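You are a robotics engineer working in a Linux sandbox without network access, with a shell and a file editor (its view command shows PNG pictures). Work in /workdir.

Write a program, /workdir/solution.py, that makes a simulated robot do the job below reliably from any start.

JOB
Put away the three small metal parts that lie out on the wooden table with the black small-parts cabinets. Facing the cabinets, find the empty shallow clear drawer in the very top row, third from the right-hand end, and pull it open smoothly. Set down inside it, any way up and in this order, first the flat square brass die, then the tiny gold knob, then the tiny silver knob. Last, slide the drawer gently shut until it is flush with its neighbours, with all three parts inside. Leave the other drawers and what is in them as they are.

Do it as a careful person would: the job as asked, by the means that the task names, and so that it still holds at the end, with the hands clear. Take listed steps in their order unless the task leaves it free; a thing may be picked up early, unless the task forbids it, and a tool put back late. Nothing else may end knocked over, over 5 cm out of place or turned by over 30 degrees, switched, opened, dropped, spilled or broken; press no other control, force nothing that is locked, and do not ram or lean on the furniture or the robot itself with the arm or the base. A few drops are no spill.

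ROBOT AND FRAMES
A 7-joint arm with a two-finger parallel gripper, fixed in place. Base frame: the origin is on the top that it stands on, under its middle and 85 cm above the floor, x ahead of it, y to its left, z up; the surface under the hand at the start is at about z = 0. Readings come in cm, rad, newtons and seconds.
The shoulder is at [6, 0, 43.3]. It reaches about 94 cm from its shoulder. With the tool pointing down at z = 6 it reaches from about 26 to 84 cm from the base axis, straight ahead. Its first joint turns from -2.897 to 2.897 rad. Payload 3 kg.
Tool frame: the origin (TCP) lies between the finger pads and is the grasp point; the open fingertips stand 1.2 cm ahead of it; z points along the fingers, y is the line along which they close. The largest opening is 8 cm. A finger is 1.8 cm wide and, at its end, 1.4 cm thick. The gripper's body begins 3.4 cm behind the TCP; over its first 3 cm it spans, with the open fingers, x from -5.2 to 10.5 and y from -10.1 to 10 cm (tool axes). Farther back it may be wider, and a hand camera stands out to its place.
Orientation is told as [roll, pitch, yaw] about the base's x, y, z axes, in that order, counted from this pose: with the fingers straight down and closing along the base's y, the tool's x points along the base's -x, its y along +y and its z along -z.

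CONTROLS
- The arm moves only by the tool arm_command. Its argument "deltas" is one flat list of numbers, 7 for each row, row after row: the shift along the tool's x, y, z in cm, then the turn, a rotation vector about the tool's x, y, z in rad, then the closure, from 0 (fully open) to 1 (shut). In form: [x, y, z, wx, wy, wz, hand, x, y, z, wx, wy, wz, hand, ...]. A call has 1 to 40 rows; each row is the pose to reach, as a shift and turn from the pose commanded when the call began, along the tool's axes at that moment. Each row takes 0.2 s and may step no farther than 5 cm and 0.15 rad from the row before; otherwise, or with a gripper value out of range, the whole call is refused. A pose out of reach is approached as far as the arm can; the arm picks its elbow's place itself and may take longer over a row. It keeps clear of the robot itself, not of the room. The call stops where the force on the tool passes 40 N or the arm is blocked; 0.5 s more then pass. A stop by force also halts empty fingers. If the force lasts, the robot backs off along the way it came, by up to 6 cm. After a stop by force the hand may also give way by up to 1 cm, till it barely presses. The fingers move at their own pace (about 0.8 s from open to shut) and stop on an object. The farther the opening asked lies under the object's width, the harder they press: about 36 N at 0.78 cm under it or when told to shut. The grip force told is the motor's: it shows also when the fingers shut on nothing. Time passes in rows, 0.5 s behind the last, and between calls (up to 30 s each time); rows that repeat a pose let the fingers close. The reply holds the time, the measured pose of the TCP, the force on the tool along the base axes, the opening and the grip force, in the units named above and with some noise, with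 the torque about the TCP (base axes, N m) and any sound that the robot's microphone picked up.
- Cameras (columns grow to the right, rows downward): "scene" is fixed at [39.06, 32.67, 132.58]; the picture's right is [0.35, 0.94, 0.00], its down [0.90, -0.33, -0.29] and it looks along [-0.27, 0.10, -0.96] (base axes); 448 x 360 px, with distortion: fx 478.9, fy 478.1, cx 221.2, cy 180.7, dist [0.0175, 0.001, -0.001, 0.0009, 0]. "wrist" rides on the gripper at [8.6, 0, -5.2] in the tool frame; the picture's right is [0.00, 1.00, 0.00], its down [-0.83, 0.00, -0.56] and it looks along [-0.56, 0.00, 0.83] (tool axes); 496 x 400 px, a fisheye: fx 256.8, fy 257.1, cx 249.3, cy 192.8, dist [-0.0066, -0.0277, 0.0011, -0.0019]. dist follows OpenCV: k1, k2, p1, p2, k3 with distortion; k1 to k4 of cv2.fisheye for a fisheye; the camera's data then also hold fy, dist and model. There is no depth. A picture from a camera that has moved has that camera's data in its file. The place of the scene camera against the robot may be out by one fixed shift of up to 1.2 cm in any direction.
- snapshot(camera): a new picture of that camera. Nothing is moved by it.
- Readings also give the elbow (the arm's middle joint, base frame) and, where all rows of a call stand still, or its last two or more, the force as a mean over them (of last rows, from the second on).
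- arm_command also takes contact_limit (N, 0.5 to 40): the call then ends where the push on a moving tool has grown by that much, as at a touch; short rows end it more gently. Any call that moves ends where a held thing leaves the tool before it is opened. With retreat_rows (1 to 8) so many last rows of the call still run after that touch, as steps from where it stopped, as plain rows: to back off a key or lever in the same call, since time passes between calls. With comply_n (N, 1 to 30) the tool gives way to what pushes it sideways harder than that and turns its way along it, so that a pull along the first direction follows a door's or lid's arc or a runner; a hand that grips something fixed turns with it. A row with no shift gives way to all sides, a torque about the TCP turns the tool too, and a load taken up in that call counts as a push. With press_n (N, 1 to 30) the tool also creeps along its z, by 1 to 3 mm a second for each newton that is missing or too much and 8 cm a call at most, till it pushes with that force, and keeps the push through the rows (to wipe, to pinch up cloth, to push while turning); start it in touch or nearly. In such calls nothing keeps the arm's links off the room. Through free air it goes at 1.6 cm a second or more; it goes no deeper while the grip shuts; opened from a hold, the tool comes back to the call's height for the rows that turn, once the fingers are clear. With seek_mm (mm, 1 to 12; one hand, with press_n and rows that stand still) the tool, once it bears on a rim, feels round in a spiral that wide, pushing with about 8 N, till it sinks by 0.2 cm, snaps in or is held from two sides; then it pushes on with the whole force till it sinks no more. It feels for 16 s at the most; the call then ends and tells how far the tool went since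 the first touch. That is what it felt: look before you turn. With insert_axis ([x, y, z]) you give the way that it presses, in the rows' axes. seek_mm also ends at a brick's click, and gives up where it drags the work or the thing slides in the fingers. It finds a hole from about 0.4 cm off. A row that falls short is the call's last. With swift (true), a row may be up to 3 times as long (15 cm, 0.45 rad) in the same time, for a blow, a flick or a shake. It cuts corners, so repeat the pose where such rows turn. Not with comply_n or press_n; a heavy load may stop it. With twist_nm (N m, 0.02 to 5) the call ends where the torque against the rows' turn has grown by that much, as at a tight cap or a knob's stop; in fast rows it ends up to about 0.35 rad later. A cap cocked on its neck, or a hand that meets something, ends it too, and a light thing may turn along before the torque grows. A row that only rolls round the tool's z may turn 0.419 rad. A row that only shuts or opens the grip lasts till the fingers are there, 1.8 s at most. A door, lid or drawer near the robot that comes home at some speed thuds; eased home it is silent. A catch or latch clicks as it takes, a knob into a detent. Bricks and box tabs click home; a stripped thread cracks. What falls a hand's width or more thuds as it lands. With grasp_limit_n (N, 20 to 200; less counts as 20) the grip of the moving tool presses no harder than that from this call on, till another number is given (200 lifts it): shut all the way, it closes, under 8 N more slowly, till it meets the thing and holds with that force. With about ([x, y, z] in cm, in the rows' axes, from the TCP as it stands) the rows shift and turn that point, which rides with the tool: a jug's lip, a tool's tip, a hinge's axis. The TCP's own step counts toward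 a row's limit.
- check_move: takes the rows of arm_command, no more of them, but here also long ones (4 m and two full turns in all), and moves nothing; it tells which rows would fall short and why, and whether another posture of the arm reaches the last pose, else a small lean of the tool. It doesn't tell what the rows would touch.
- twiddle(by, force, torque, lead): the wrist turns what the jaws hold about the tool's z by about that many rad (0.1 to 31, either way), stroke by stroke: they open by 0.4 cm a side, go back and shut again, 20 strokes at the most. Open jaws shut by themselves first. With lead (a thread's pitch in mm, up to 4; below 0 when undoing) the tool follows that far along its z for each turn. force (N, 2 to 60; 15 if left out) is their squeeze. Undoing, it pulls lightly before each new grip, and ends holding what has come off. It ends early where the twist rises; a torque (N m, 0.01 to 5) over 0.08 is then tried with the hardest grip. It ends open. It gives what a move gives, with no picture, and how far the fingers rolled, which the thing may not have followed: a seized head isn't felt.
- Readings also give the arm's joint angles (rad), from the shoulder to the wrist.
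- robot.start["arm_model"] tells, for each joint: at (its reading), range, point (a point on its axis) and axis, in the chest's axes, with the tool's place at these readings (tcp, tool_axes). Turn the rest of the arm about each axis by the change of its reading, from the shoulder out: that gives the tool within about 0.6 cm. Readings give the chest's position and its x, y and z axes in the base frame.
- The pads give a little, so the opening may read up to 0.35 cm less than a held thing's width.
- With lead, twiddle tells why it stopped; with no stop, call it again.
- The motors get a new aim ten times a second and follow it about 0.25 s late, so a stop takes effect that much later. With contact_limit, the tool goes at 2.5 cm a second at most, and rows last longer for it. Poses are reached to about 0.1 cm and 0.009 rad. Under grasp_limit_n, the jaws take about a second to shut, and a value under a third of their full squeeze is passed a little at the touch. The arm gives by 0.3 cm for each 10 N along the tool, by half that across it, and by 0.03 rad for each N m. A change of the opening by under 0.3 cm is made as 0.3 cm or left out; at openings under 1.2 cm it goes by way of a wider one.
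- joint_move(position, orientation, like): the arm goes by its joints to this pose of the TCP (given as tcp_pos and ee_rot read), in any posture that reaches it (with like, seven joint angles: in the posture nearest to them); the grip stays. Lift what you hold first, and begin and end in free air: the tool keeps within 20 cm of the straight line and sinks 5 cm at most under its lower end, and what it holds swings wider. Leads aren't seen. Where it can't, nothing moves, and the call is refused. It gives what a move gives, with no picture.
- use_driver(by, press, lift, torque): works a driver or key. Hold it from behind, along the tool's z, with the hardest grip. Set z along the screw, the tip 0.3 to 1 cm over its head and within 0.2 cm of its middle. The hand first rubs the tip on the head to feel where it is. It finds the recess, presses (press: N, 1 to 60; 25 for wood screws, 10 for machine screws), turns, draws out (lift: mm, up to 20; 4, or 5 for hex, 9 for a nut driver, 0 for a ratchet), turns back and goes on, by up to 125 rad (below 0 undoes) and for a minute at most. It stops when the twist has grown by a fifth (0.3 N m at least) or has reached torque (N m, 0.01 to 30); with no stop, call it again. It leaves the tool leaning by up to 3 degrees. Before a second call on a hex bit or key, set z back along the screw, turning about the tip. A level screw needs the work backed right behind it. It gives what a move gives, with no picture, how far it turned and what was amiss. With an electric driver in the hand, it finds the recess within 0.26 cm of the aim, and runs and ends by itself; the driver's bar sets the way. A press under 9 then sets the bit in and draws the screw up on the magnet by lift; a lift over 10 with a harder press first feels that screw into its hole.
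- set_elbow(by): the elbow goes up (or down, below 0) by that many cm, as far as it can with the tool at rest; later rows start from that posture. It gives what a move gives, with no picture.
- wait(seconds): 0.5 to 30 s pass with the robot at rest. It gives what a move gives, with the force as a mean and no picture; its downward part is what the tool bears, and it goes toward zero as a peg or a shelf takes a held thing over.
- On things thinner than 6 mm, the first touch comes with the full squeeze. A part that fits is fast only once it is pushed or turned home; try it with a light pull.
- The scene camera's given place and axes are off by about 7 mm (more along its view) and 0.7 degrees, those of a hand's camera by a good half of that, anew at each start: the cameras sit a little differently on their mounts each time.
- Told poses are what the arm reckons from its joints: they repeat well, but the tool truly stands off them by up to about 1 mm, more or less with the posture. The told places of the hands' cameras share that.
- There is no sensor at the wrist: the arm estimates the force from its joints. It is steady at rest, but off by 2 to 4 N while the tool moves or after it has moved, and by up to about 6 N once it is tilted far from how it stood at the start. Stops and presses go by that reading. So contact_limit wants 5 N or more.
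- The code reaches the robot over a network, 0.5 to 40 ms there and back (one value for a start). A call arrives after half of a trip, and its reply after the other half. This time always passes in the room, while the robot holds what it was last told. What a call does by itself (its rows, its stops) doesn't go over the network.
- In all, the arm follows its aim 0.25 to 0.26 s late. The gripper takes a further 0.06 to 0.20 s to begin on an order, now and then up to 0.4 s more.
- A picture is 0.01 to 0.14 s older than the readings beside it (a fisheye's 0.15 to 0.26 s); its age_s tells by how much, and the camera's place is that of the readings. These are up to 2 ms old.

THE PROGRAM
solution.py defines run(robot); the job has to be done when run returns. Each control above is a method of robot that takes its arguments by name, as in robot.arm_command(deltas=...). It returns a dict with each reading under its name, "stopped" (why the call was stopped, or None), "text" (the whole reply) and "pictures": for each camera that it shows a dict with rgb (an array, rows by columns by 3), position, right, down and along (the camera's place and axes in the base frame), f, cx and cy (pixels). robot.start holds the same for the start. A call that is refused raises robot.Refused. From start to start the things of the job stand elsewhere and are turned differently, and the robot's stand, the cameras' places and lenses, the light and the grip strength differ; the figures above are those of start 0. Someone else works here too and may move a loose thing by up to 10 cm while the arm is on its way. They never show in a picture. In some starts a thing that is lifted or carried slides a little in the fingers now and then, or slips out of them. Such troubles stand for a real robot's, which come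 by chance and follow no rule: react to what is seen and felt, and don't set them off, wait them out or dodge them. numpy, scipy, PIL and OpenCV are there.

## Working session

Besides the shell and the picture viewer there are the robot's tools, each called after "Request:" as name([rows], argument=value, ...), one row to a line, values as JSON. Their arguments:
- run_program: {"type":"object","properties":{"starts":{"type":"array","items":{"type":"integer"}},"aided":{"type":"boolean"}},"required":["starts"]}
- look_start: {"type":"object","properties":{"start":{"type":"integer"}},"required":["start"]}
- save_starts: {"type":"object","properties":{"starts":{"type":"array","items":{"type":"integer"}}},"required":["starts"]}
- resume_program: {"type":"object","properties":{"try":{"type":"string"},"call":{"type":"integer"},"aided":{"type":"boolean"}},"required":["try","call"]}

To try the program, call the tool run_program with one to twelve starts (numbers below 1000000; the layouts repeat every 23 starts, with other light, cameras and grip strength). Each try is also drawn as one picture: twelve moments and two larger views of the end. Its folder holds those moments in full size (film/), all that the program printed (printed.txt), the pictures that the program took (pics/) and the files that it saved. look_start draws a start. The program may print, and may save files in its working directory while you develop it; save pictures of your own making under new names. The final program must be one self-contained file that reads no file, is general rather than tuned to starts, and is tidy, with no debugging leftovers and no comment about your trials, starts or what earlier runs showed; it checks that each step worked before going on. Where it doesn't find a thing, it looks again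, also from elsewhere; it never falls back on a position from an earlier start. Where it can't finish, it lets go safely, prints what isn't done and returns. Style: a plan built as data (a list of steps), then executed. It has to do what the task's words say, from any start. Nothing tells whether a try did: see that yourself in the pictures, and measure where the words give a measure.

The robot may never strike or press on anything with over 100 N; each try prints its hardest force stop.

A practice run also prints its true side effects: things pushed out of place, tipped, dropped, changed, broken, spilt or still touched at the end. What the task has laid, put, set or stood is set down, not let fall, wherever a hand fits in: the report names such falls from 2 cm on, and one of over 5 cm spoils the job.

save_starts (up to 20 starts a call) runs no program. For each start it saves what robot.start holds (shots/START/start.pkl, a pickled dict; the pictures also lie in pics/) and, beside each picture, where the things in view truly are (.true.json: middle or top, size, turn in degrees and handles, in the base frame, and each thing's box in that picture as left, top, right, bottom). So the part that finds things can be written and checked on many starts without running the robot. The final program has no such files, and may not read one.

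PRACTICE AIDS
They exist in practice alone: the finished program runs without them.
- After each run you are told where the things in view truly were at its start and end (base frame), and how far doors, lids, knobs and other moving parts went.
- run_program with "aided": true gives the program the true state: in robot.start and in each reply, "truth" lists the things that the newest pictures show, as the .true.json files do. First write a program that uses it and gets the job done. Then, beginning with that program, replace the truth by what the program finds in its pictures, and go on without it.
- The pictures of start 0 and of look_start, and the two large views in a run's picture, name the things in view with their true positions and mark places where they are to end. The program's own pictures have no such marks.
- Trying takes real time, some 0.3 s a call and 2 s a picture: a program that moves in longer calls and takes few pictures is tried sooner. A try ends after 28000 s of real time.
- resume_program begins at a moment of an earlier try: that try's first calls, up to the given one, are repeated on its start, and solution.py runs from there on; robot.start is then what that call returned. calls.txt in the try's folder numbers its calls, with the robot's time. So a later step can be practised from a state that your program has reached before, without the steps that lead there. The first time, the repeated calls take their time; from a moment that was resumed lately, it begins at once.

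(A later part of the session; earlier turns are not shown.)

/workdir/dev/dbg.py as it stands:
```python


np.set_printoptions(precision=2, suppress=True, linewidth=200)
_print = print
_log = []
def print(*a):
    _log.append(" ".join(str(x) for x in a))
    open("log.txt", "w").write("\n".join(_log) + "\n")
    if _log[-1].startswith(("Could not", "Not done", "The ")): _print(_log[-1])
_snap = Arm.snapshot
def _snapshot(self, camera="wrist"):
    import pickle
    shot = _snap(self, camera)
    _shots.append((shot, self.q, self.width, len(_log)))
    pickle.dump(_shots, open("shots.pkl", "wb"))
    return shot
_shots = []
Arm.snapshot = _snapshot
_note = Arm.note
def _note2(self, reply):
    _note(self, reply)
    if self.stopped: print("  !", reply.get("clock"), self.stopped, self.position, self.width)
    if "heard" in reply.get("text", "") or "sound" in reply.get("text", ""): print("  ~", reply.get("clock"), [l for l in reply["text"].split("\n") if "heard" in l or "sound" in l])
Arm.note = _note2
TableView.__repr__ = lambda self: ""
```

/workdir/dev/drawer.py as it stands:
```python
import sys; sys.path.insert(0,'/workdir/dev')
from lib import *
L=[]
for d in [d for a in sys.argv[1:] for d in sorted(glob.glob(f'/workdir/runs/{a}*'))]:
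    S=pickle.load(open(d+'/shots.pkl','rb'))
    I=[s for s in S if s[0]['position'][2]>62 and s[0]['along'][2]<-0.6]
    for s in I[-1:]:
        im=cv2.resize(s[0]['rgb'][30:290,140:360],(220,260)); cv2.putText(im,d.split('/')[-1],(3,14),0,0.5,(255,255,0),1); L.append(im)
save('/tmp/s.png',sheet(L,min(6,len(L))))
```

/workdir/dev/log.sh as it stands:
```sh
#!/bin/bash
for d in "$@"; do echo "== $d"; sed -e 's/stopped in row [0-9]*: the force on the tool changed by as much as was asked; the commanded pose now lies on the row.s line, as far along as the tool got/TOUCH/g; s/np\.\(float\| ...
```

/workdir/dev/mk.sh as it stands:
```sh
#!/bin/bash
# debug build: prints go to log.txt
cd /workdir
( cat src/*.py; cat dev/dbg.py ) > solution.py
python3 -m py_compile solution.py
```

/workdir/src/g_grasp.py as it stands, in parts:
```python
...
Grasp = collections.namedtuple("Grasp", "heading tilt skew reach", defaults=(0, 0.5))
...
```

View /tmp/s.png

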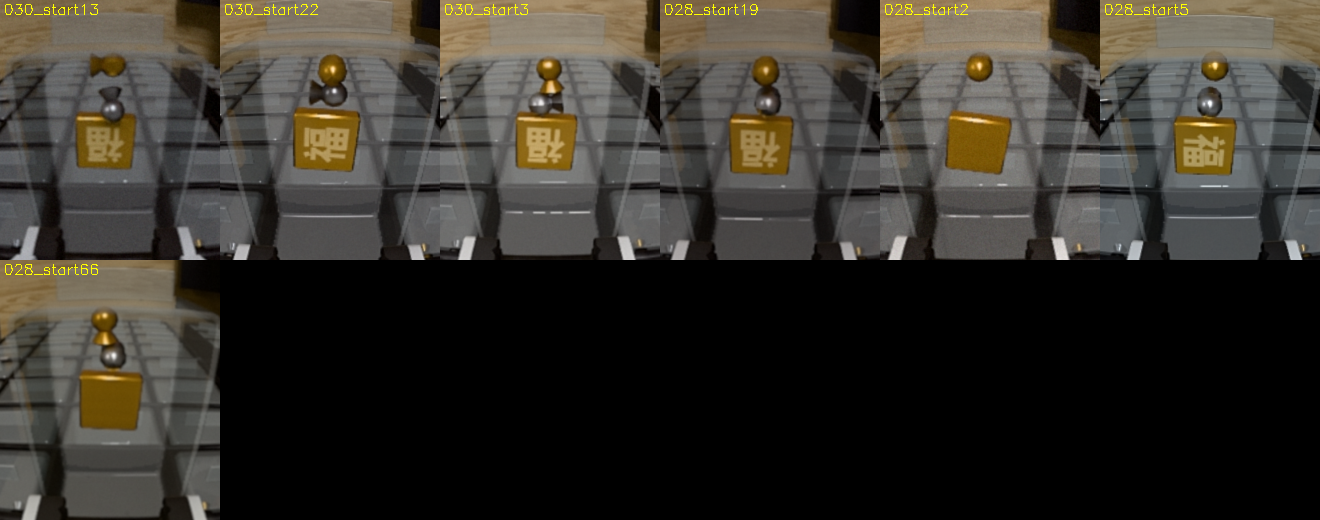

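```bash
cd /workdir && dev/mk.sh && cp -r src /tmp/src_v2
```

```text
(no output)
```

Request:
run_program(starts=[115,116,117,119,121,122,123,125])

```text
start 115: the program ran to its end; ended at 198 s after 116 calls; force stops 0; side effects: none; picture: runs/031_start115/film.png
truly, at the start (base frame, cm): third top second small parts cabinet drawer middle [7.5, 63.4, 54.9], slid to 0.0 (shut 0.0, open 12.5); brass die middle [31.6, 20.6, 0.6], turned -157.0 degrees; lid knob middle [40.9, 41.1, 1.1], turned 135.0 degrees
truly, at the end (base frame, cm): third top second small parts cabinet drawer middle [7.5, 63.4, 54.9], slid to -0.0 (shut 0.0, open 12.5); third top left small parts cabinet drawer middle [0.7, 56.5, 54.9], slid to 0.0 (shut 0.0, open 12.5); third top third small parts cabinet drawer middle [14.4, 70.2, 54.9], slid to 0.0 (shut 0.0, open 12.5); third second second small parts cabinet drawer middle [7.5, 63.4, 47.6], slid to 0.0 (shut 0.0, open 12.5); third second left small parts cabinet drawer middle [0.7, 56.5, 47.6], slid to 0.0 (shut 0.0, open 12.5); third second third small parts cabinet drawer middle [14.4, 70.2, 47.6], slid to 0.0 (shut 0.0, open 12.5); third top right small parts cabinet drawer middle [21.2, 77.1, 54.9], slid to 0.0 (shut 0.0, open 12.5); third third second small parts cabinet drawer middle [7.5, 63.4, 40.3], slid to 0.0 (shut 0.0, open 12.5); third third left small parts cabinet drawer middle [0.7, 56.5, 40.3], slid to 0.0 (shut 0.0, open 12.5); third third third small parts cabinet drawer middle [14.4, 70.2, 40.3], slid to 0.0 (shut 0.0, open 12.5); third second right small parts cabinet drawer middle [21.2, 77.1, 47.6], slid to 0.0 (shut 0.0, open 12.5); fourth top right small parts cabinet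 drawer middle [-10.6, 45.3, 54.9], slid to 0.0 (shut 0.0, open 12.5); third third right small parts cabinet drawer middle [21.2, 77.1, 40.3], slid to 0.0 (shut 0.0, open 12.5); fourth second right small parts cabinet drawer middle [-10.6, 45.3, 47.6], slid to 0.0 (shut 0.0, open 12.5); third bottom second small parts cabinet drawer middle [7.5, 63.4, 33.0], slid to 0.0 (shut 0.0, open 12.5); third bottom left small parts cabinet drawer middle [0.7, 56.5, 33.0], slid to 0.0 (shut 0.0, open 12.5)
truly, parts that move: third top second small parts cabinet drawer slides from 0 (shut) to 125 (open) mm: 0 at the start, 0 to 122.6 on the way, -0 at the end; third top third small parts cabinet drawer slides from 0 (shut) to 125 (open) mm: 0 at the start, 0 to 0 on the way, 0 at the end; third second third small parts cabinet drawer slides from 0 (shut) to 125 (open) mm: 0 at the start, 0 to 0 on the way, 0 at the end; third second second small parts cabinet drawer slides from 0 (shut) to 125 (open) mm: 0 at the start, 0 to 0 on the way, 0 at the end; third top right small parts cabinet drawer slides from 0 (shut) to 125 (open) mm: 0 at the start, 0 to 0 on the way, 0 at the end; third top left small parts cabinet drawer slides from 0 (shut) to 125 (open) mm: 0 at the start, 0 to 0 on the way, 0 at the end; third second right small parts cabinet drawer slides from 0 (shut) to 125 (open) mm: 0 at the start, 0 to 0 on the way, 0 at the end; third second left small parts cabinet drawer slides from 0 (shut) to 125 (open) mm: 0 at the start, 0 to 0 on the way, 0 at the end
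The three parts are in the drawer, and it is shut.

start 116: the program ran to its end; ended at 211 s after 128 calls; force stops 0; side effects: none; picture: runs/031_start116/film.png
truly, at the start (base frame, cm): third top second small parts cabinet drawer middle [49.2, 6.6, 54.9], slid to 0.0 (shut 0.0, open 12.5); brass die middle [19.1, -24.3, 0.6], turned -178.0 degrees; lid knob middle [31.6, -27.8, 1.1], turned -120.0 degrees; lid knob middle [7.8, -20.0, 1.1], turned 167.0 degrees; third top third small parts cabinet drawer middle [56.1, -0.3, 54.9], slid to 0.0 (shut 0.0, open 12.5); third top left small parts cabinet drawer middle [42.4, 13.5, 54.9], slid to 0.0 (shut 0.0, open 12.5); third top right small parts cabinet drawer middle [63.0, -7.1, 54.9], slid to 0.0 (shut 0.0, open 12.5); third second second small parts cabinet drawer middle [49.2, 6.6, 47.6], slid to 0.0 (shut 0.0, open 12.5); third second third small parts cabinet drawer middle [56.1, -0.3, 47.6], slid to 0.0 (shut 0.0, open 12.5); third second left small parts cabinet drawer middle [42.4, 13.5, 47.6], slid to 0.0 (shut 0.0, open 12.5); third second right small parts cabinet drawer middle [63.0, -7.1, 47.6], slid to 0.0 (shut 0.0, open 12.5)
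truly, at the end (base frame, cm): third top second small parts cabinet drawer middle [49.2, 6.6, 54.9], slid to -0.0 (shut 0.0, open 12.5); lid knob middle [45.9, 3.2, 54.3], turned 13.0 degrees; third top left small parts cabinet drawer middle [42.4, 13.5, 54.9], slid to 0.0 (shut 0.0, open 12.5); third top third small parts cabinet drawer middle [56.1, -0.3, 54.9], slid to 0.0 (shut 0.0, open 12.5); third second second small parts cabinet drawer middle [49.2, 6.6, 47.6], slid to 0.0 (shut 0.0, open 12.5); third second left small parts cabinet drawer middle [42.4, 13.5, 47.6], slid to 0.0 (shut 0.0, open 12.5); third second third small parts cabinet drawer middle [56.1, -0.3, 47.6], slid to 0.0 (shut 0.0, open 12.5); third top right small parts cabinet drawer middle [63.0, -7.1, 54.9], slid to 0.0 (shut 0.0, open 12.5); third third second small parts cabinet drawer middle [49.2, 6.6, 40.3], slid to 0.0 (shut 0.0, open 12.5); third third left small parts cabinet drawer middle [42.4, 13.5, 40.3], slid to 0.0 (shut 0.0, open 12.5); third third third small parts cabinet drawer middle [56.1, -0.3, 40.3], slid to 0.0 (shut 0.0, open 12.5); third second right small parts cabinet drawer middle [63.0, -7.1, 47.6], slid to 0.0 (shut 0.0, open 12.5); fourth top right small parts cabinet drawer middle [31.1, 24.7, 54.9], slid to 0.0 (shut 0.0, open 12.5); third bottom second small parts cabinet drawer middle [49.2, 6.6, 33.0], slid to 0.0 (shut 0.0, open 12.5); third third right small parts cabinet drawer middle [63.0, -7.1, 40.3], slid to 0.0 (shut 0.0, open 12.5); fourth second right small parts cabinet drawer middle [31.1, 24.7, 47.6], slid to 0.0 (shut 0.0, open 12.5)
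truly, parts that move: third top second small parts cabinet drawer slides from 0 (shut) to 125 (open) mm: 0 at the start, 0 to 122.6 on the way, -0 at the end; third top third small parts cabinet drawer slides from 0 (shut) to 125 (open) mm: 0 at the start, 0 to 0 on the way, 0 at the end; third top left small parts cabinet drawer slides from 0 (shut) to 125 (open) mm: 0 at the start, 0 to 0 on the way, 0 at the end; third top right small parts cabinet drawer slides from 0 (shut) to 125 (open) mm: 0 at the start, 0 to 0 on the way, 0 at the end; third second second small parts cabinet drawer slides from 0 (shut) to 125 (open) mm: 0 at the start, 0 to 0 on the way, 0 at the end; third second third small parts cabinet drawer slides from 0 (shut) to 125 (open) mm: 0 at the start, 0 to 0 on the way, 0 at the end; third second left small parts cabinet drawer slides from 0 (shut) to 125 (open) mm: 0 at the start, 0 to 0 on the way, 0 at the end; third second right small parts cabinet drawer slides from 0 (shut) to 125 (open) mm: 0 at the start, 0 to 0 on the way, 0 at the end
The three parts are in the drawer, and it is shut.

start 117: the program ran to its end; ended at 351 s after 207 calls; force stops 0; side effects: none; picture: runs/031_start117/film.png
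truly, at the start (base frame, cm): third top second small parts cabinet drawer middle [30.2, 39.5, 54.9], slid to 0.0 (shut 0.0, open 12.5); brass die middle [26.0, -0.2, 0.6], turned -30.0 degrees; lid knob middle [30.9, -1.8, 1.1], turned -2.0 degrees; third top left small parts cabinet drawer middle [20.5, 39.5, 54.9], slid to 0.0 (shut 0.0, open 12.5); third second left small parts cabinet drawer middle [20.5, 39.5, 47.6], slid to 0.0 (shut 0.0, open 12.5); fourth top right small parts cabinet drawer middle [4.6, 39.5, 54.9], slid to 0.0 (shut 0.0, open 12.5); third top third small parts cabinet drawer middle [39.9, 39.5, 54.9], slid to 0.0 (shut 0.0, open 12.5); third second second small parts cabinet drawer middle [30.2, 39.5, 47.6], slid to 0.0 (shut 0.0, open 12.5); fourth second right small parts cabinet drawer middle [4.6, 39.5, 47.6], slid to 0.0 (shut 0.0, open 12.5); third second third small parts cabinet drawer middle [39.9, 39.5, 47.6], slid to 0.0 (shut 0.0, open 12.5); third third left small parts cabinet drawer middle [20.5, 39.5, 40.3], slid to 0.0 (shut 0.0, open 12.5); third third second small parts cabinet drawer middle [30.2, 39.5, 40.3], slid to 0.0 (shut 0.0, open 12.5); fourth top third small parts cabinet drawer middle [-5.1, 39.5, 54.9], slid to 0.0 (shut 0.0, open 12.5); third top right small parts cabinet drawer middle [49.6, 39.5, 54.9], slid to 0.0 (shut 0.0, open 12.5); fourth third right small parts cabinet drawer middle [4.6, 39.5, 40.3], slid to 0.0 (shut 0.0, open 12.5); third third third small parts cabinet drawer middle [39.9, 39.5, 40.3], slid to 0.0 (shut 0.0, open 12.5)
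truly, at the end (base frame, cm): third top second small parts cabinet drawer middle [30.2, 39.5, 54.9], slid to 0.0 (shut 0.0, open 12.5); lid knob middle [30.5, 34.1, 54.3], turned 58.0 degrees; third top left small parts cabinet drawer middle [20.5, 39.5, 54.9], slid to 0.0 (shut 0.0, open 12.5); third top third small parts cabinet drawer middle [39.9, 39.5, 54.9], slid to 0.0 (shut 0.0, open 12.5); third second second small parts cabinet drawer middle [30.2, 39.5, 47.6], slid to 0.0 (shut 0.0, open 12.5); third second left small parts cabinet drawer middle [20.5, 39.5, 47.6], slid to 0.0 (shut 0.0, open 12.5); third second third small parts cabinet drawer middle [39.9, 39.5, 47.6], slid to 0.0 (shut 0.0, open 12.5); third top right small parts cabinet drawer middle [49.6, 39.5, 54.9], slid to 0.0 (shut 0.0, open 12.5); third third second small parts cabinet drawer middle [30.2, 39.5, 40.3], slid to 0.0 (shut 0.0, open 12.5); third third left small parts cabinet drawer middle [20.5, 39.5, 40.3], slid to 0.0 (shut 0.0, open 12.5); third third third small parts cabinet drawer middle [39.9, 39.5, 40.3], slid to 0.0 (shut 0.0, open 12.5); third second right small parts cabinet drawer middle [49.6, 39.5, 47.6], slid to 0.0 (shut 0.0, open 12.5); fourth top right small parts cabinet drawer middle [4.6, 39.5, 54.9], slid to 0.0 (shut 0.0, open 12.5); third third right small parts cabinet drawer middle [49.6, 39.5, 40.3], slid to 0.0 (shut 0.0, open 12.5); fourth second right small parts cabinet drawer middle [4.6, 39.5, 47.6], slid to 0.0 (shut 0.0, open 12.5); third bottom second small parts cabinet drawer middle [30.2, 39.5, 33.0], slid to 0.0 (shut 0.0, open 12.5)
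truly, parts that move: third top second small parts cabinet drawer slides from 0 (shut) to 125 (open) mm: 0 at the start, 0 to 123.4 on the way, 0 at the end; third top left small parts cabinet drawer slides from 0 (shut) to 125 (open) mm: 0 at the start, 0 to 0 on the way, 0 at the end; third second left small parts cabinet drawer slides from 0 (shut) to 125 (open) mm: 0 at the start, 0 to 0 on the way, 0 at the end; fourth top right small parts cabinet drawer slides from 0 (shut) to 125 (open) mm: 0 at the start, 0 to 0 on the way, 0 at the end; third top third small parts cabinet drawer slides from 0 (shut) to 125 (open) mm: 0 at the start, 0 to 0 on the way, 0 at the end; third second second small parts cabinet drawer slides from 0 (shut) to 125 (open) mm: 0 at the start, 0 to 0 on the way, 0 at the end; fourth second right small parts cabinet drawer slides from 0 (shut) to 125 (open) mm: 0 at the start, 0 to 0 on the way, 0 at the end; third second third small parts cabinet drawer slides from 0 (shut) to 125 (open) mm: 0 at the start, 0 to 0 on the way, 0 at the end
The three parts are in the drawer, and it is shut.

start 119: the program ran to its end; ended at 245 s after 153 calls; force stops 0; side effects: none; picture: runs/031_start119/film.png
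truly, at the start (base frame, cm): third top second small parts cabinet drawer middle [-6.6, 49.2, 54.9], slid to 0.0 (shut 0.0, open 12.5); brass die middle [25.9, 25.3, 0.6], turned -48.0 degrees; lid knob middle [26.3, 41.4, 1.1], turned -50.0 degrees; lid knob middle [29.7, 20.9, 1.1], turned -100.0 degrees; third top third small parts cabinet drawer middle [0.2, 56.1, 54.9], slid to 0.0 (shut 0.0, open 12.5); third top right small parts cabinet drawer middle [7.1, 63.0, 54.9], slid to 0.0 (shut 0.0, open 12.5); third top left small parts cabinet drawer middle [-13.5, 42.4, 54.9], slid to 0.0 (shut 0.0, open 12.5)
truly, at the end (base frame, cm): third top second small parts cabinet drawer middle [-6.6, 49.2, 54.9], slid to 0.0 (shut 0.0, open 12.5); lid knob middle [-3.0, 45.6, 54.3], turned 6.0 degrees; third top third small parts cabinet drawer middle [0.2, 56.1, 54.9], slid to 0.0 (shut 0.0, open 12.5); third top left small parts cabinet drawer middle [-13.5, 42.4, 54.9], slid to 0.0 (shut 0.0, open 12.5); third second second small parts cabinet drawer middle [-6.6, 49.2, 47.6], slid to 0.0 (shut 0.0, open 12.5); third second third small parts cabinet drawer middle [0.2, 56.1, 47.6], slid to 0.0 (shut 0.0, open 12.5); third second left small parts cabinet drawer middle [-13.5, 42.4, 47.6], slid to 0.0 (shut 0.0, open 12.5); third top right small parts cabinet drawer middle [7.1, 63.0, 54.9], slid to 0.0 (shut 0.0, open 12.5); third third second small parts cabinet drawer middle [-6.6, 49.2, 40.3], slid to 0.0 (shut 0.0, open 12.5); third third third small parts cabinet drawer middle [0.2, 56.1, 40.3], slid to 0.0 (shut 0.0, open 12.5); third third left small parts cabinet drawer middle [-13.5, 42.4, 40.3], slid to 0.0 (shut 0.0, open 12.5); third second right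 small parts cabinet drawer middle [7.1, 63.0, 47.6], slid to 0.0 (shut 0.0, open 12.5); fourth top right small parts cabinet drawer middle [-24.7, 31.1, 54.9], slid to 0.0 (shut 0.0, open 12.5); third bottom second small parts cabinet drawer middle [-6.6, 49.2, 33.0], slid to 0.0 (shut 0.0, open 12.5); third third right small parts cabinet drawer middle [7.1, 63.0, 40.3], slid to 0.0 (shut 0.0, open 12.5); fourth second right small parts cabinet drawer middle [-24.7, 31.1, 47.6], slid to 0.0 (shut 0.0, open 12.5)
truly, parts that move: third top second small parts cabinet drawer slides from 0 (shut) to 125 (open) mm: 0 at the start, 0 to 123.2 on the way, 0 at the end; third top third small parts cabinet drawer slides from 0 (shut) to 125 (open) mm: 0 at the start, 0 to 0 on the way, 0 at the end; third top right small parts cabinet drawer slides from 0 (shut) to 125 (open) mm: 0 at the start, 0 to 0 on the way, 0 at the end; third top left small parts cabinet drawer slides from 0 (shut) to 125 (open) mm: 0 at the start, 0 to 0 on the way, 0 at the end; third second third small parts cabinet drawer slides from 0 (shut) to 125 (open) mm: 0 at the start, 0 to 0 on the way, 0 at the end; third second right small parts cabinet drawer slides from 0 (shut) to 125 (open) mm: 0 at the start, 0 to 0 on the way, 0 at the end; third second second small parts cabinet drawer slides from 0 (shut) to 125 (open) mm: 0 at the start, 0 to 0 on the way, 0 at the end; third third third small parts cabinet drawer slides from 0 (shut) to 125 (open) mm: 0 at the start, 0 to 0 on the way, 0 at the end
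The three parts are in the drawer, and it is shut.

start 121: the program ran to its end; ended at 241 s after 146 calls; force stops 0; side effects: none; picture: runs/031_start121/film.png
truly, at the start (base frame, cm): third top second small parts cabinet drawer middle [30.2, 39.5, 54.9], slid to 0.0 (shut 0.0, open 12.5); brass die middle [20.9, -5.5, 0.6], turned 18.0 degrees; lid knob middle [39.7, 11.7, 1.1], turned -146.0 degrees; third top third small parts cabinet drawer middle [39.9, 39.5, 54.9], slid to 0.0 (shut 0.0, open 12.5); third top right small parts cabinet drawer middle [49.6, 39.5, 54.9], slid to 0.0 (shut 0.0, open 12.5); third second third small parts cabinet drawer middle [39.9, 39.5, 47.6], slid to 0.0 (shut 0.0, open 12.5); third second right small parts cabinet drawer middle [49.6, 39.5, 47.6], slid to 0.0 (shut 0.0, open 12.5); third second second small parts cabinet drawer middle [30.2, 39.5, 47.6], slid to 0.0 (shut 0.0, open 12.5); third top left small parts cabinet drawer middle [20.5, 39.5, 54.9], slid to 0.0 (shut 0.0, open 12.5); third third third small parts cabinet drawer middle [39.9, 39.5, 40.3], slid to 0.0 (shut 0.0, open 12.5); third third right small parts cabinet drawer middle [49.6, 39.5, 40.3], slid to 0.0 (shut 0.0, open 12.5); third second left small parts cabinet drawer middle [20.5, 39.5, 47.6], slid to 0.0 (shut 0.0, open 12.5); third third second small parts cabinet drawer middle [30.2, 39.5, 40.3], slid to 0.0 (shut 0.0, open 12.5); third third left small parts cabinet drawer middle [20.5, 39.5, 40.3], slid to 0.0 (shut 0.0, open 12.5)
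truly, at the end (base frame, cm): third top second small parts cabinet drawer middle [30.2, 39.5, 54.9], slid to -0.0 (shut 0.0, open 12.5); third top third small parts cabinet drawer middle [39.9, 39.5, 54.9], slid to 0.0 (shut 0.0, open 12.5); third top left small parts cabinet drawer middle [20.5, 39.5, 54.9], slid to 0.0 (shut 0.0, open 12.5); third second second small parts cabinet drawer middle [30.2, 39.5, 47.6], slid to 0.0 (shut 0.0, open 12.5); third second third small parts cabinet drawer middle [39.9, 39.5, 47.6], slid to 0.0 (shut 0.0, open 12.5); third second left small parts cabinet drawer middle [20.5, 39.5, 47.6], slid to 0.0 (shut 0.0, open 12.5); third top right small parts cabinet drawer middle [49.6, 39.5, 54.9], slid to 0.0 (shut 0.0, open 12.5); third third second small parts cabinet drawer middle [30.2, 39.5, 40.3], slid to 0.0 (shut 0.0, open 12.5); third third third small parts cabinet drawer middle [39.9, 39.5, 40.3], slid to 0.0 (shut 0.0, open 12.5); third third left small parts cabinet drawer middle [20.5, 39.5, 40.3], slid to 0.0 (shut 0.0, open 12.5); third second right small parts cabinet drawer middle [49.6, 39.5, 47.6], slid to 0.0 (shut 0.0, open 12.5); fourth top right small parts cabinet drawer middle [4.6, 39.5, 54.9], slid to 0.0 (shut 0.0, open 12.5); third third right small parts cabinet drawer middle [49.6, 39.5, 40.3], slid to 0.0 (shut 0.0, open 12.5); third bottom second small parts cabinet drawer middle [30.2, 39.5, 33.0], slid to 0.0 (shut 0.0, open 12.5); fourth second right small parts cabinet drawer middle [4.6, 39.5, 47.6], slid to 0.0 (shut 0.0, open 12.5); third bottom third small parts cabinet drawer middle [39.9, 39.5, 33.0], slid to 0.0 (shut 0.0, open 12.5)
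truly, parts that move: third top second small parts cabinet drawer slides from 0 (shut) to 125 (open) mm: 0 at the start, 0 to 122.6 on the way, -0 at the end; third top third small parts cabinet drawer slides from 0 (shut) to 125 (open) mm: 0 at the start, 0 to 0 on the way, 0 at the end; third top right small parts cabinet drawer slides from 0 (shut) to 125 (open) mm: 0 at the start, 0 to 0 on the way, 0 at the end; third second third small parts cabinet drawer slides from 0 (shut) to 125 (open) mm: 0 at the start, 0 to 0 on the way, 0 at the end; third second right small parts cabinet drawer slides from 0 (shut) to 125 (open) mm: 0 at the start, 0 to 0 on the way, 0 at the end; third second second small parts cabinet drawer slides from 0 (shut) to 125 (open) mm: 0 at the start, 0 to 0 on the way, 0 at the end; third top left small parts cabinet drawer slides from 0 (shut) to 125 (open) mm: 0 at the start, 0 to 0 on the way, 0 at the end; third third third small parts cabinet drawer slides from 0 (shut) to 125 (open) mm: 0 at the start, 0 to 0 on the way, 0 at the end
The three parts are in the drawer, and it is shut.

start 122: the program ran to its end; ended at 707 s after 426 calls; force stops 0; side effects: none; picture: runs/031_start122/film.png
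truly, at the start (base frame, cm): third top second small parts cabinet drawer middle [30.2, 39.5, 54.9], slid to 0.0 (shut 0.0, open 12.5); brass die middle [37.0, 8.9, 0.6], turned 156.0 degrees; lid knob middle [11.1, -8.1, 1.1], turned 27.0 degrees; lid knob middle [16.1, 4.2, 1.1], turned 61.0 degrees; fourth top right small parts cabinet drawer middle [4.6, 39.5, 54.9], slid to 0.0 (shut 0.0, open 12.5); fourth top third small parts cabinet drawer middle [-5.1, 39.5, 54.9], slid to 0.0 (shut 0.0, open 12.5); third top left small parts cabinet drawer middle [20.5, 39.5, 54.9], slid to 0.0 (shut 0.0, open 12.5); fourth second right small parts cabinet drawer middle [4.6, 39.5, 47.6], slid to 0.0 (shut 0.0, open 12.5); fourth second third small parts cabinet drawer middle [-5.1, 39.5, 47.6], slid to 0.0 (shut 0.0, open 12.5); third second left small parts cabinet drawer middle [20.5, 39.5, 47.6], slid to 0.0 (shut 0.0, open 12.5); fourth top second small parts cabinet drawer middle [-14.8, 39.5, 54.9], slid to 0.0 (shut 0.0, open 12.5); fourth third right small parts cabinet drawer middle [4.6, 39.5, 40.3], slid to 0.0 (shut 0.0, open 12.5); fourth second second small parts cabinet drawer middle [-14.8, 39.5, 47.6], slid to 0.0 (shut 0.0, open 12.5); third second second small parts cabinet drawer middle [30.2, 39.5, 47.6], slid to 0.0 (shut 0.0, open 12.5); fourth third third small parts cabinet drawer middle [-5.1, 39.5, 40.3], slid to 0.0 (shut 0.0, open 12.5); third third left small parts cabinet drawer middle [20.5, 39.5, 40.3], slid to 0.0 (shut 0.0, open 12.5)
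truly, at the end (base frame, cm): third top second small parts cabinet drawer middle [30.2, 39.5, 54.9], slid to -0.0 (shut 0.0, open 12.5); third top left small parts cabinet drawer middle [20.5, 39.5, 54.9], slid to 0.0 (shut 0.0, open 12.5); third top third small parts cabinet drawer middle [39.9, 39.5, 54.9], slid to 0.0 (shut 0.0, open 12.5); third second second small parts cabinet drawer middle [30.2, 39.5, 47.6], slid to 0.0 (shut 0.0, open 12.5); third second left small parts cabinet drawer middle [20.5, 39.5, 47.6], slid to 0.0 (shut 0.0, open 12.5); third second third small parts cabinet drawer middle [39.9, 39.5, 47.6], slid to 0.0 (shut 0.0, open 12.5); third top right small parts cabinet drawer middle [49.6, 39.5, 54.9], slid to 0.0 (shut 0.0, open 12.5); third third second small parts cabinet drawer middle [30.2, 39.5, 40.3], slid to 0.0 (shut 0.0, open 12.5); third third left small parts cabinet drawer middle [20.5, 39.5, 40.3], slid to 0.0 (shut 0.0, open 12.5); third third third small parts cabinet drawer middle [39.9, 39.5, 40.3], slid to 0.0 (shut 0.0, open 12.5); third second right small parts cabinet drawer middle [49.6, 39.5, 47.6], slid to 0.0 (shut 0.0, open 12.5); fourth top right small parts cabinet drawer middle [4.6, 39.5, 54.9], slid to 0.0 (shut 0.0, open 12.5); third third right small parts cabinet drawer middle [49.6, 39.5, 40.3], slid to 0.0 (shut 0.0, open 12.5); third bottom second small parts cabinet drawer middle [30.2, 39.5, 33.0], slid to 0.0 (shut 0.0, open 12.5); fourth second right small parts cabinet drawer middle [4.6, 39.5, 47.6], slid to 0.0 (shut 0.0, open 12.5); third bottom left small parts cabinet drawer middle [20.5, 39.5, 33.0], slid to 0.0 (shut 0.0, open 12.5)
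truly, parts that move: third top second small parts cabinet drawer slides from 0 (shut) to 125 (open) mm: 0 at the start, 0 to 123.4 on the way, -0 at the end; fourth top right small parts cabinet drawer slides from 0 (shut) to 125 (open) mm: 0 at the start, 0 to 0 on the way, 0 at the end; fourth top third small parts cabinet drawer slides from 0 (shut) to 125 (open) mm: 0 at the start, 0 to 0 on the way, 0 at the end; third top left small parts cabinet drawer slides from 0 (shut) to 125 (open) mm: 0 at the start, 0 to 0 on the way, 0 at the end; fourth second right small parts cabinet drawer slides from 0 (shut) to 125 (open) mm: 0 at the start, 0 to 0 on the way, 0 at the end; fourth second third small parts cabinet drawer slides from 0 (shut) to 125 (open) mm: 0 at the start, 0 to 0 on the way, 0 at the end; third second left small parts cabinet drawer slides from 0 (shut) to 125 (open) mm: 0 at the start, 0 to 0 on the way, 0 at the end; fourth top second small parts cabinet drawer slides from 0 (shut) to 125 (open) mm: 0 at the start, 0 to 0 on the way, 0 at the end
The three parts are in the drawer, and it is shut.

start 123: the program ran to its end; ended at 201 s after 117 calls; force stops 0; side effects: none; picture: runs/031_start123/film.png
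truly, at the start (base frame, cm): third top second small parts cabinet drawer middle [0.5, 56.3, 54.9], slid to 0.0 (shut 0.0, open 12.5); brass die middle [26.4, 14.3, 0.6], turned -153.0 degrees; lid knob middle [33.2, 27.5, 1.1], turned 159.0 degrees; lid knob middle [21.8, 36.4, 1.1], turned -163.0 degrees; third top left small parts cabinet drawer middle [-6.4, 49.5, 54.9], slid to 0.0 (shut 0.0, open 12.5); fourth top right small parts cabinet drawer middle [-17.6, 38.2, 54.9], slid to 0.0 (shut 0.0, open 12.5); third second left small parts cabinet drawer middle [-6.4, 49.5, 47.6], slid to 0.0 (shut 0.0, open 12.5); third top third small parts cabinet drawer middle [7.3, 63.2, 54.9], slid to 0.0 (shut 0.0, open 12.5); third second second small parts cabinet drawer middle [0.5, 56.3, 47.6], slid to 0.0 (shut 0.0, open 12.5); fourth second right small parts cabinet drawer middle [-17.6, 38.2, 47.6], slid to 0.0 (shut 0.0, open 12.5); fourth top third small parts cabinet drawer middle [-24.5, 31.3, 54.9], slid to 0.0 (shut 0.0, open 12.5); third second third small parts cabinet drawer middle [7.3, 63.2, 47.6], slid to 0.0 (shut 0.0, open 12.5); third third left small parts cabinet drawer middle [-6.4, 49.5, 40.3], slid to 0.0 (shut 0.0, open 12.5); third third second small parts cabinet drawer middle [0.5, 56.3, 40.3], slid to 0.0 (shut 0.0, open 12.5); third top right small parts cabinet drawer middle [14.2, 70.0, 54.9], slid to 0.0 (shut 0.0, open 12.5); fourth second third small parts cabinet drawer middle [-24.5, 31.3, 47.6], slid to 0.0 (shut 0.0, open 12.5)
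truly, at the end (base frame, cm): third top second small parts cabinet drawer middle [0.5, 56.3, 54.9], slid to 0.0 (shut 0.0, open 12.5); third top left small parts cabinet drawer middle [-6.4, 49.5, 54.9], slid to 0.0 (shut 0.0, open 12.5); third top third small parts cabinet drawer middle [7.3, 63.2, 54.9], slid to 0.0 (shut 0.0, open 12.5); third second second small parts cabinet drawer middle [0.5, 56.3, 47.6], slid to 0.0 (shut 0.0, open 12.5); third second left small parts cabinet drawer middle [-6.4, 49.5, 47.6], slid to 0.0 (shut 0.0, open 12.5); third second third small parts cabinet drawer middle [7.3, 63.2, 47.6], slid to 0.0 (shut 0.0, open 12.5); third top right small parts cabinet drawer middle [14.2, 70.0, 54.9], slid to 0.0 (shut 0.0, open 12.5); third third second small parts cabinet drawer middle [0.5, 56.3, 40.3], slid to 0.0 (shut 0.0, open 12.5); third third left small parts cabinet drawer middle [-6.4, 49.5, 40.3], slid to 0.0 (shut 0.0, open 12.5); third third third small parts cabinet drawer middle [7.3, 63.2, 40.3], slid to 0.0 (shut 0.0, open 12.5); third second right small parts cabinet drawer middle [14.2, 70.0, 47.6], slid to 0.0 (shut 0.0, open 12.5); fourth top right small parts cabinet drawer middle [-17.6, 38.2, 54.9], slid to 0.0 (shut 0.0, open 12.5); third third right small parts cabinet drawer middle [14.2, 70.0, 40.3], slid to 0.0 (shut 0.0, open 12.5); fourth second right small parts cabinet drawer middle [-17.6, 38.2, 47.6], slid to 0.0 (shut 0.0, open 12.5); third bottom second small parts cabinet drawer middle [0.5, 56.3, 33.0], slid to 0.0 (shut 0.0, open 12.5); third bottom left small parts cabinet drawer middle [-6.4, 49.5, 33.0], slid to 0.0 (shut 0.0, open 12.5)
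truly, parts that move: third top second small parts cabinet drawer slides from 0 (shut) to 125 (open) mm: 0 at the start, 0 to 122.8 on the way, 0 at the end; third top left small parts cabinet drawer slides from 0 (shut) to 125 (open) mm: 0 at the start, 0 to 0 on the way, 0 at the end; fourth top right small parts cabinet drawer slides from 0 (shut) to 125 (open) mm: 0 at the start, 0 to 0 on the way, 0 at the end; third second left small parts cabinet drawer slides from 0 (shut) to 125 (open) mm: 0 at the start, 0 to 0 on the way, 0 at the end; third top third small parts cabinet drawer slides from 0 (shut) to 125 (open) mm: 0 at the start, 0 to 0 on the way, 0 at the end; third second second small parts cabinet drawer slides from 0 (shut) to 125 (open) mm: 0 at the start, 0 to 0 on the way, 0 at the end; fourth second right small parts cabinet drawer slides from 0 (shut) to 125 (open) mm: 0 at the start, 0 to 0 on the way, 0 at the end; fourth top third small parts cabinet drawer slides from 0 (shut) to 125 (open) mm: 0 at the start, 0 to 0 on the way, 0 at the end
The three parts are in the drawer, and it is shut.

start 125: the program ran to its end; ended at 202 s after 117 calls; force stops 0; side effects: none; picture: runs/031_start125/film.png
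truly, at the start (base frame, cm): third top second small parts cabinet drawer middle [7.5, 63.4, 54.9], slid to 0.0 (shut 0.0, open 12.5); brass die middle [52.3, 39.3, 0.6], turned -44.0 degrees; third top second small parts cabinet drawer inside top [7.4, 63.5, 53.2], turned 45.0 degrees; lid knob middle [31.7, 42.4, 1.1], turned -14.0 degrees; lid knob middle [31.6, 20.3, 1.1], turned 111.0 degrees
truly, at the end (base frame, cm): third top second small parts cabinet drawer middle [7.5, 63.4, 54.9], slid to -0.0 (shut 0.0, open 12.5); brass die middle [7.7, 63.7, 53.8], turned -137.0 degrees; third top second small parts cabinet drawer inside top [7.4, 63.5, 53.2], turned 45.0 degrees; third top left small parts cabinet drawer middle [0.7, 56.5, 54.9], slid to 0.0 (shut 0.0, open 12.5); third top third small parts cabinet drawer middle [14.4, 70.2, 54.9], slid to 0.0 (shut 0.0, open 12.5); third second second small parts cabinet drawer middle [7.5, 63.4, 47.6], slid to 0.0 (shut 0.0, open 12.5); third second left small parts cabinet drawer middle [0.7, 56.5, 47.6], slid to 0.0 (shut 0.0, open 12.5); third second third small parts cabinet drawer middle [14.4, 70.2, 47.6], slid to 0.0 (shut 0.0, open 12.5); third top right small parts cabinet drawer middle [21.2, 77.1, 54.9], slid to 0.0 (shut 0.0, open 12.5); third third second small parts cabinet drawer middle [7.5, 63.4, 40.3], slid to 0.0 (shut 0.0, open 12.5); third third left small parts cabinet drawer middle [0.7, 56.5, 40.3], slid to 0.0 (shut 0.0, open 12.5); third third third small parts cabinet drawer middle [14.4, 70.2, 40.3], slid to 0.0 (shut 0.0, open 12.5); third second right small parts cabinet drawer middle [21.2, 77.1, 47.6], slid to 0.0 (shut 0.0, open 12.5); fourth top right small parts cabinet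 drawer middle [-10.6, 45.3, 54.9], slid to 0.0 (shut 0.0, open 12.5); third third right small parts cabinet drawer middle [21.2, 77.1, 40.3], slid to 0.0 (shut 0.0, open 12.5); fourth second right small parts cabinet drawer middle [-10.6, 45.3, 47.6], slid to 0.0 (shut 0.0, open 12.5)
truly, parts that move: third top second small parts cabinet drawer slides from 0 (shut) to 125 (open) mm: 0 at the start, 0 to 122.3 on the way, -0 at the end; third top third small parts cabinet drawer slides from 0 (shut) to 125 (open) mm: 0 at the start, 0 to 0 on the way, 0 at the end; third second third small parts cabinet drawer slides from 0 (shut) to 125 (open) mm: 0 at the start, 0 to 0 on the way, 0 at the end; third third third small parts cabinet drawer slides from 0 (shut) to 125 (open) mm: 0 at the start, 0 to 0 on the way, 0 at the end; third second second small parts cabinet drawer slides from 0 (shut) to 125 (open) mm: 0 at the start, 0 to 0 on the way, 0 at the end; third second right small parts cabinet drawer slides from 0 (shut) to 125 (open) mm: 0 at the start, 0 to 0 on the way, 0 at the end; third third second small parts cabinet drawer slides from 0 (shut) to 125 (open) mm: 0 at the start, 0 to 0 on the way, 0 at the end; third third right small parts cabinet drawer slides from 0 (shut) to 125 (open) mm: 0 at the start, 0 to 0 on the way, 0 at the end
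The three parts are in the drawer, and it is shut.
```

```bash
cd /workdir; cat > dev/short.sh <<'EOF'
#!/bin/bash
/workdir/dev/log.sh "$@" | grep -v "^refit\|^feel\|^tab\|^pulled\|^seen\|^carried\|^  at\|^     \|heard: click\|^changed F" | sed 's/Grasp(heading=//; s/skew=0, reach=0.5//; s/, view=//; s/angle=//; s/score=//; s/the commanded pose is now the measured one//; s/  */ /g' | cut -c1-120
EOF
chmod +x dev/short.sh; dev/short.sh 031_start122; python3 dev/drawer.py 031
```

```text
== 031_start122
found 1 'gold', ([10.88, -8.38, 1.45]), None, (0.71))
close 180, tilt=56, skew=-10, reach=0.9) 'gold', ([10.82, -8.15, 1.45]), None, (0.69))
found 1 'gold', ([10.78, -8.23, 1.45]), None, (0.70))
close (65), tilt=55, ) 'die', ([36.82, 8.9 , 0.6 ]), (66), (0.78))
grip 3.97 None [36.12 7.41 1.9 ] [36.16 7.4 1.87]
lift 3.97 None
lowered [0.03 0.06 0.06] 3.97 None
found 1 'die', ([29.76, 2.04, 2. ]), (90), (0.88))
close (180), tilt=15, skew=0, reach=2.3) 'die', ([29.76, 2.08, 2. ]), (89), (0.83))
grip 3.97 None [29.73 2.02 4.37] [29.76 2.08 4.3 ]
lift 3.97 None
rake (([13.08, -8.23, 4.48]), ([[-0.3 , 0. , -0.95],
lowered [-0.02 0.03 0.39] 3.97 None
found 1 'die', ([30.22, 1.93, 0.6 ]), (0), (0.89))
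found 1 'gold', ([19.29, -7.89, 0.75]), (186), (0.79))
found 1 'silver', ([15.9 , 3.95, 1.45]), None, (0.72))
close (90), tilt=55, ) 'die', ([30.25, 1.98, 0.6 ]), (1), (0.66))
grip 3.97 None [30.26 0.35 1.9 ] [30.27 0.34 1.87]
lift 3.97 None
lowered [-0.02 0.04 0.04] 3.97 None
found 1 'die', ([29.69, 2.02, 2. ]), (135), (0.88))
close (405), tilt=15, skew=0, reach=2.3) 'die', ([29.7 , 2.04, 2. ]), (135), (0.76))
grip 3.97 None [29.73 2.03 4.29] [29.7 2.04 4.3 ]
lift 3.97 None
rake None
lowered [ 0.01 -0. 0.05] 3.97 None
found 1 'die', ([29.72, 1.72, 0.6 ]), (1), (0.89))
found 1 'silver', ([15.95, 3.92, 1.45]), None, (0.72))
close (91), tilt=55, ) 'die', ([29.76, 1.71, 0.6 ]), (-1), (0.65))
grip 3.97 None [29.72 0.09 1.82] [29.74 0.07 1.87]
lift 3.97 None
lowered [ 0.02 -0. 0.08] 3.97 None
found 1 'die', ([29.7 , 1.96, 2. ]), (90), (0.88))
close (180), tilt=15, skew=0, reach=2.3) 'die', ([29.72, 2. , 2. ]), (90), (0.77))
grip 3.97 None [29.71 2.03 4.34] [29.72 2. 4.3 ]
lift 3.97 None
rake None
lowered [ 0.02 -0.02 0.31] 3.97 None
found 1 'die', ([30.19, 1.95, 0.6 ]), (0), (0.92))
found 1 'silver', ([15.94, 3.92, 1.45]), None, (0.73))
close (90), tilt=55, ) 'die', ([30.21, 2.02, 0.6 ]), (0), (0.62))
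grip 3.97 None [30.21 0.38 1.83] [30.21 0.39 1.87]
lift 3.97 None
lowered [0.01 0.02 0.01] 3.97 None
found 1 'die', ([29.73, 2. , 2. ]), (134), (0.89))
close (404), tilt=15, skew=0, reach=2.3) 'die', ([29.75, 2.02, 2. ]), (136), (0.80))
grip 3.97 None [29.74 1.99 4.34] [29.75 2.02 4.3 ]
lift 3.97 None
rake None
lowered [ 0.03 -0.02 0.03] 3.97 None
found 1 'die', ([29.71, 1.68, 0.6 ]), (0), (0.91))
found 1 'silver', ([15.9 , 3.92, 1.45]), None, (0.72))
close (90), tilt=55, ) 'die', ([29.7 , 1.79, 0.6 ]), (-1), (0.76))
grip 6.16 TOUCH [29.65 0.09 1.91] [29.67 0.15 1.87]
lift 6.16 None
found 1 'die', ([22.97, 2.86, 0.6 ]), (7), (0.90))
beside 'silver', ([15.74, 4. , 1.45]), None, (0.82))
close (187), tilt=55, ) 'die', ([22.95, 2.82, 0.6 ]), (7), (0.88))
grip 3.94 None [24.59 3.07 2.11] [24.58 3.02 2.07]
lift 3.94 None
lowered [ 0.03 -0.04 0.05] 3.94 None
found 1 'die', ([37.67, 5.94, 2. ]), (-1), (0.87))
close (269), tilt=15, skew=0, reach=2.3) 'die', ([37.7, 5.9, 2. ]), (-1), (0.73))
grip 3.97 None [37.71 5.95 4.32] [37.7 5.9 4.3]
lift 3.97 None
rake None
lowered [ 0. -0.03 0.18] 3.97 None
found 1 'die', ([37.35, 6.33, 0.6 ]), (46), (0.90))
found 1 'silver', ([15.94, 3.95, 1.45]), None, (0.76))
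close 180, tilt=56, skew=10, reach=0.5) 'silver', ([15.83, 4.14, 1.45]), None, (0.74))
grip 1.35 None [16.22 4.15 2.15] [16.24 4.23 2.18]
lift 1.35 None
lowered [0.03 0.02 0.05] 1.35 None
found 1 'silver', ([49.65, 13.74, 1.45]), None, (0.79))
close (226), tilt=33, ) 'die', ([37.4 , 6.25, 0.6 ]), (46), (0.88))
grip 3.94 None [38.12 7.07 1.96] [38.16 7.03 1.95]
lift 3.94 None
lowered [ 0.06 -0.02 0.16] 3.94 None
changed 19.55
close (186), tilt=48, ) 'gold', ([18.87, -7.95, 1.45]), None, (0.90))
close (148.28), tilt=48, ) 'gold', ([18.87, -7.9 , 1.45]), None, (0.88))
grip 1.32 None [19.27 -8.07 1.76] [19.18 -8.1 1.78]
lift 1.32 None
lowered [-0. -0.02 0.02] 1.32 None
changed 3.4
close (-140.02), tilt=0, ) 'silver', ([49.61, 13.67, 1.45]), None, (0.75))
grip 1.38 None [49.59 13.67 1.96] [49.61 13.67 1.95]
lift 1.38 None
lowered [-0.03 0.02 0.12] 1.38 None
changed 2.56
The three parts are in the drawer, and it is shut.
```

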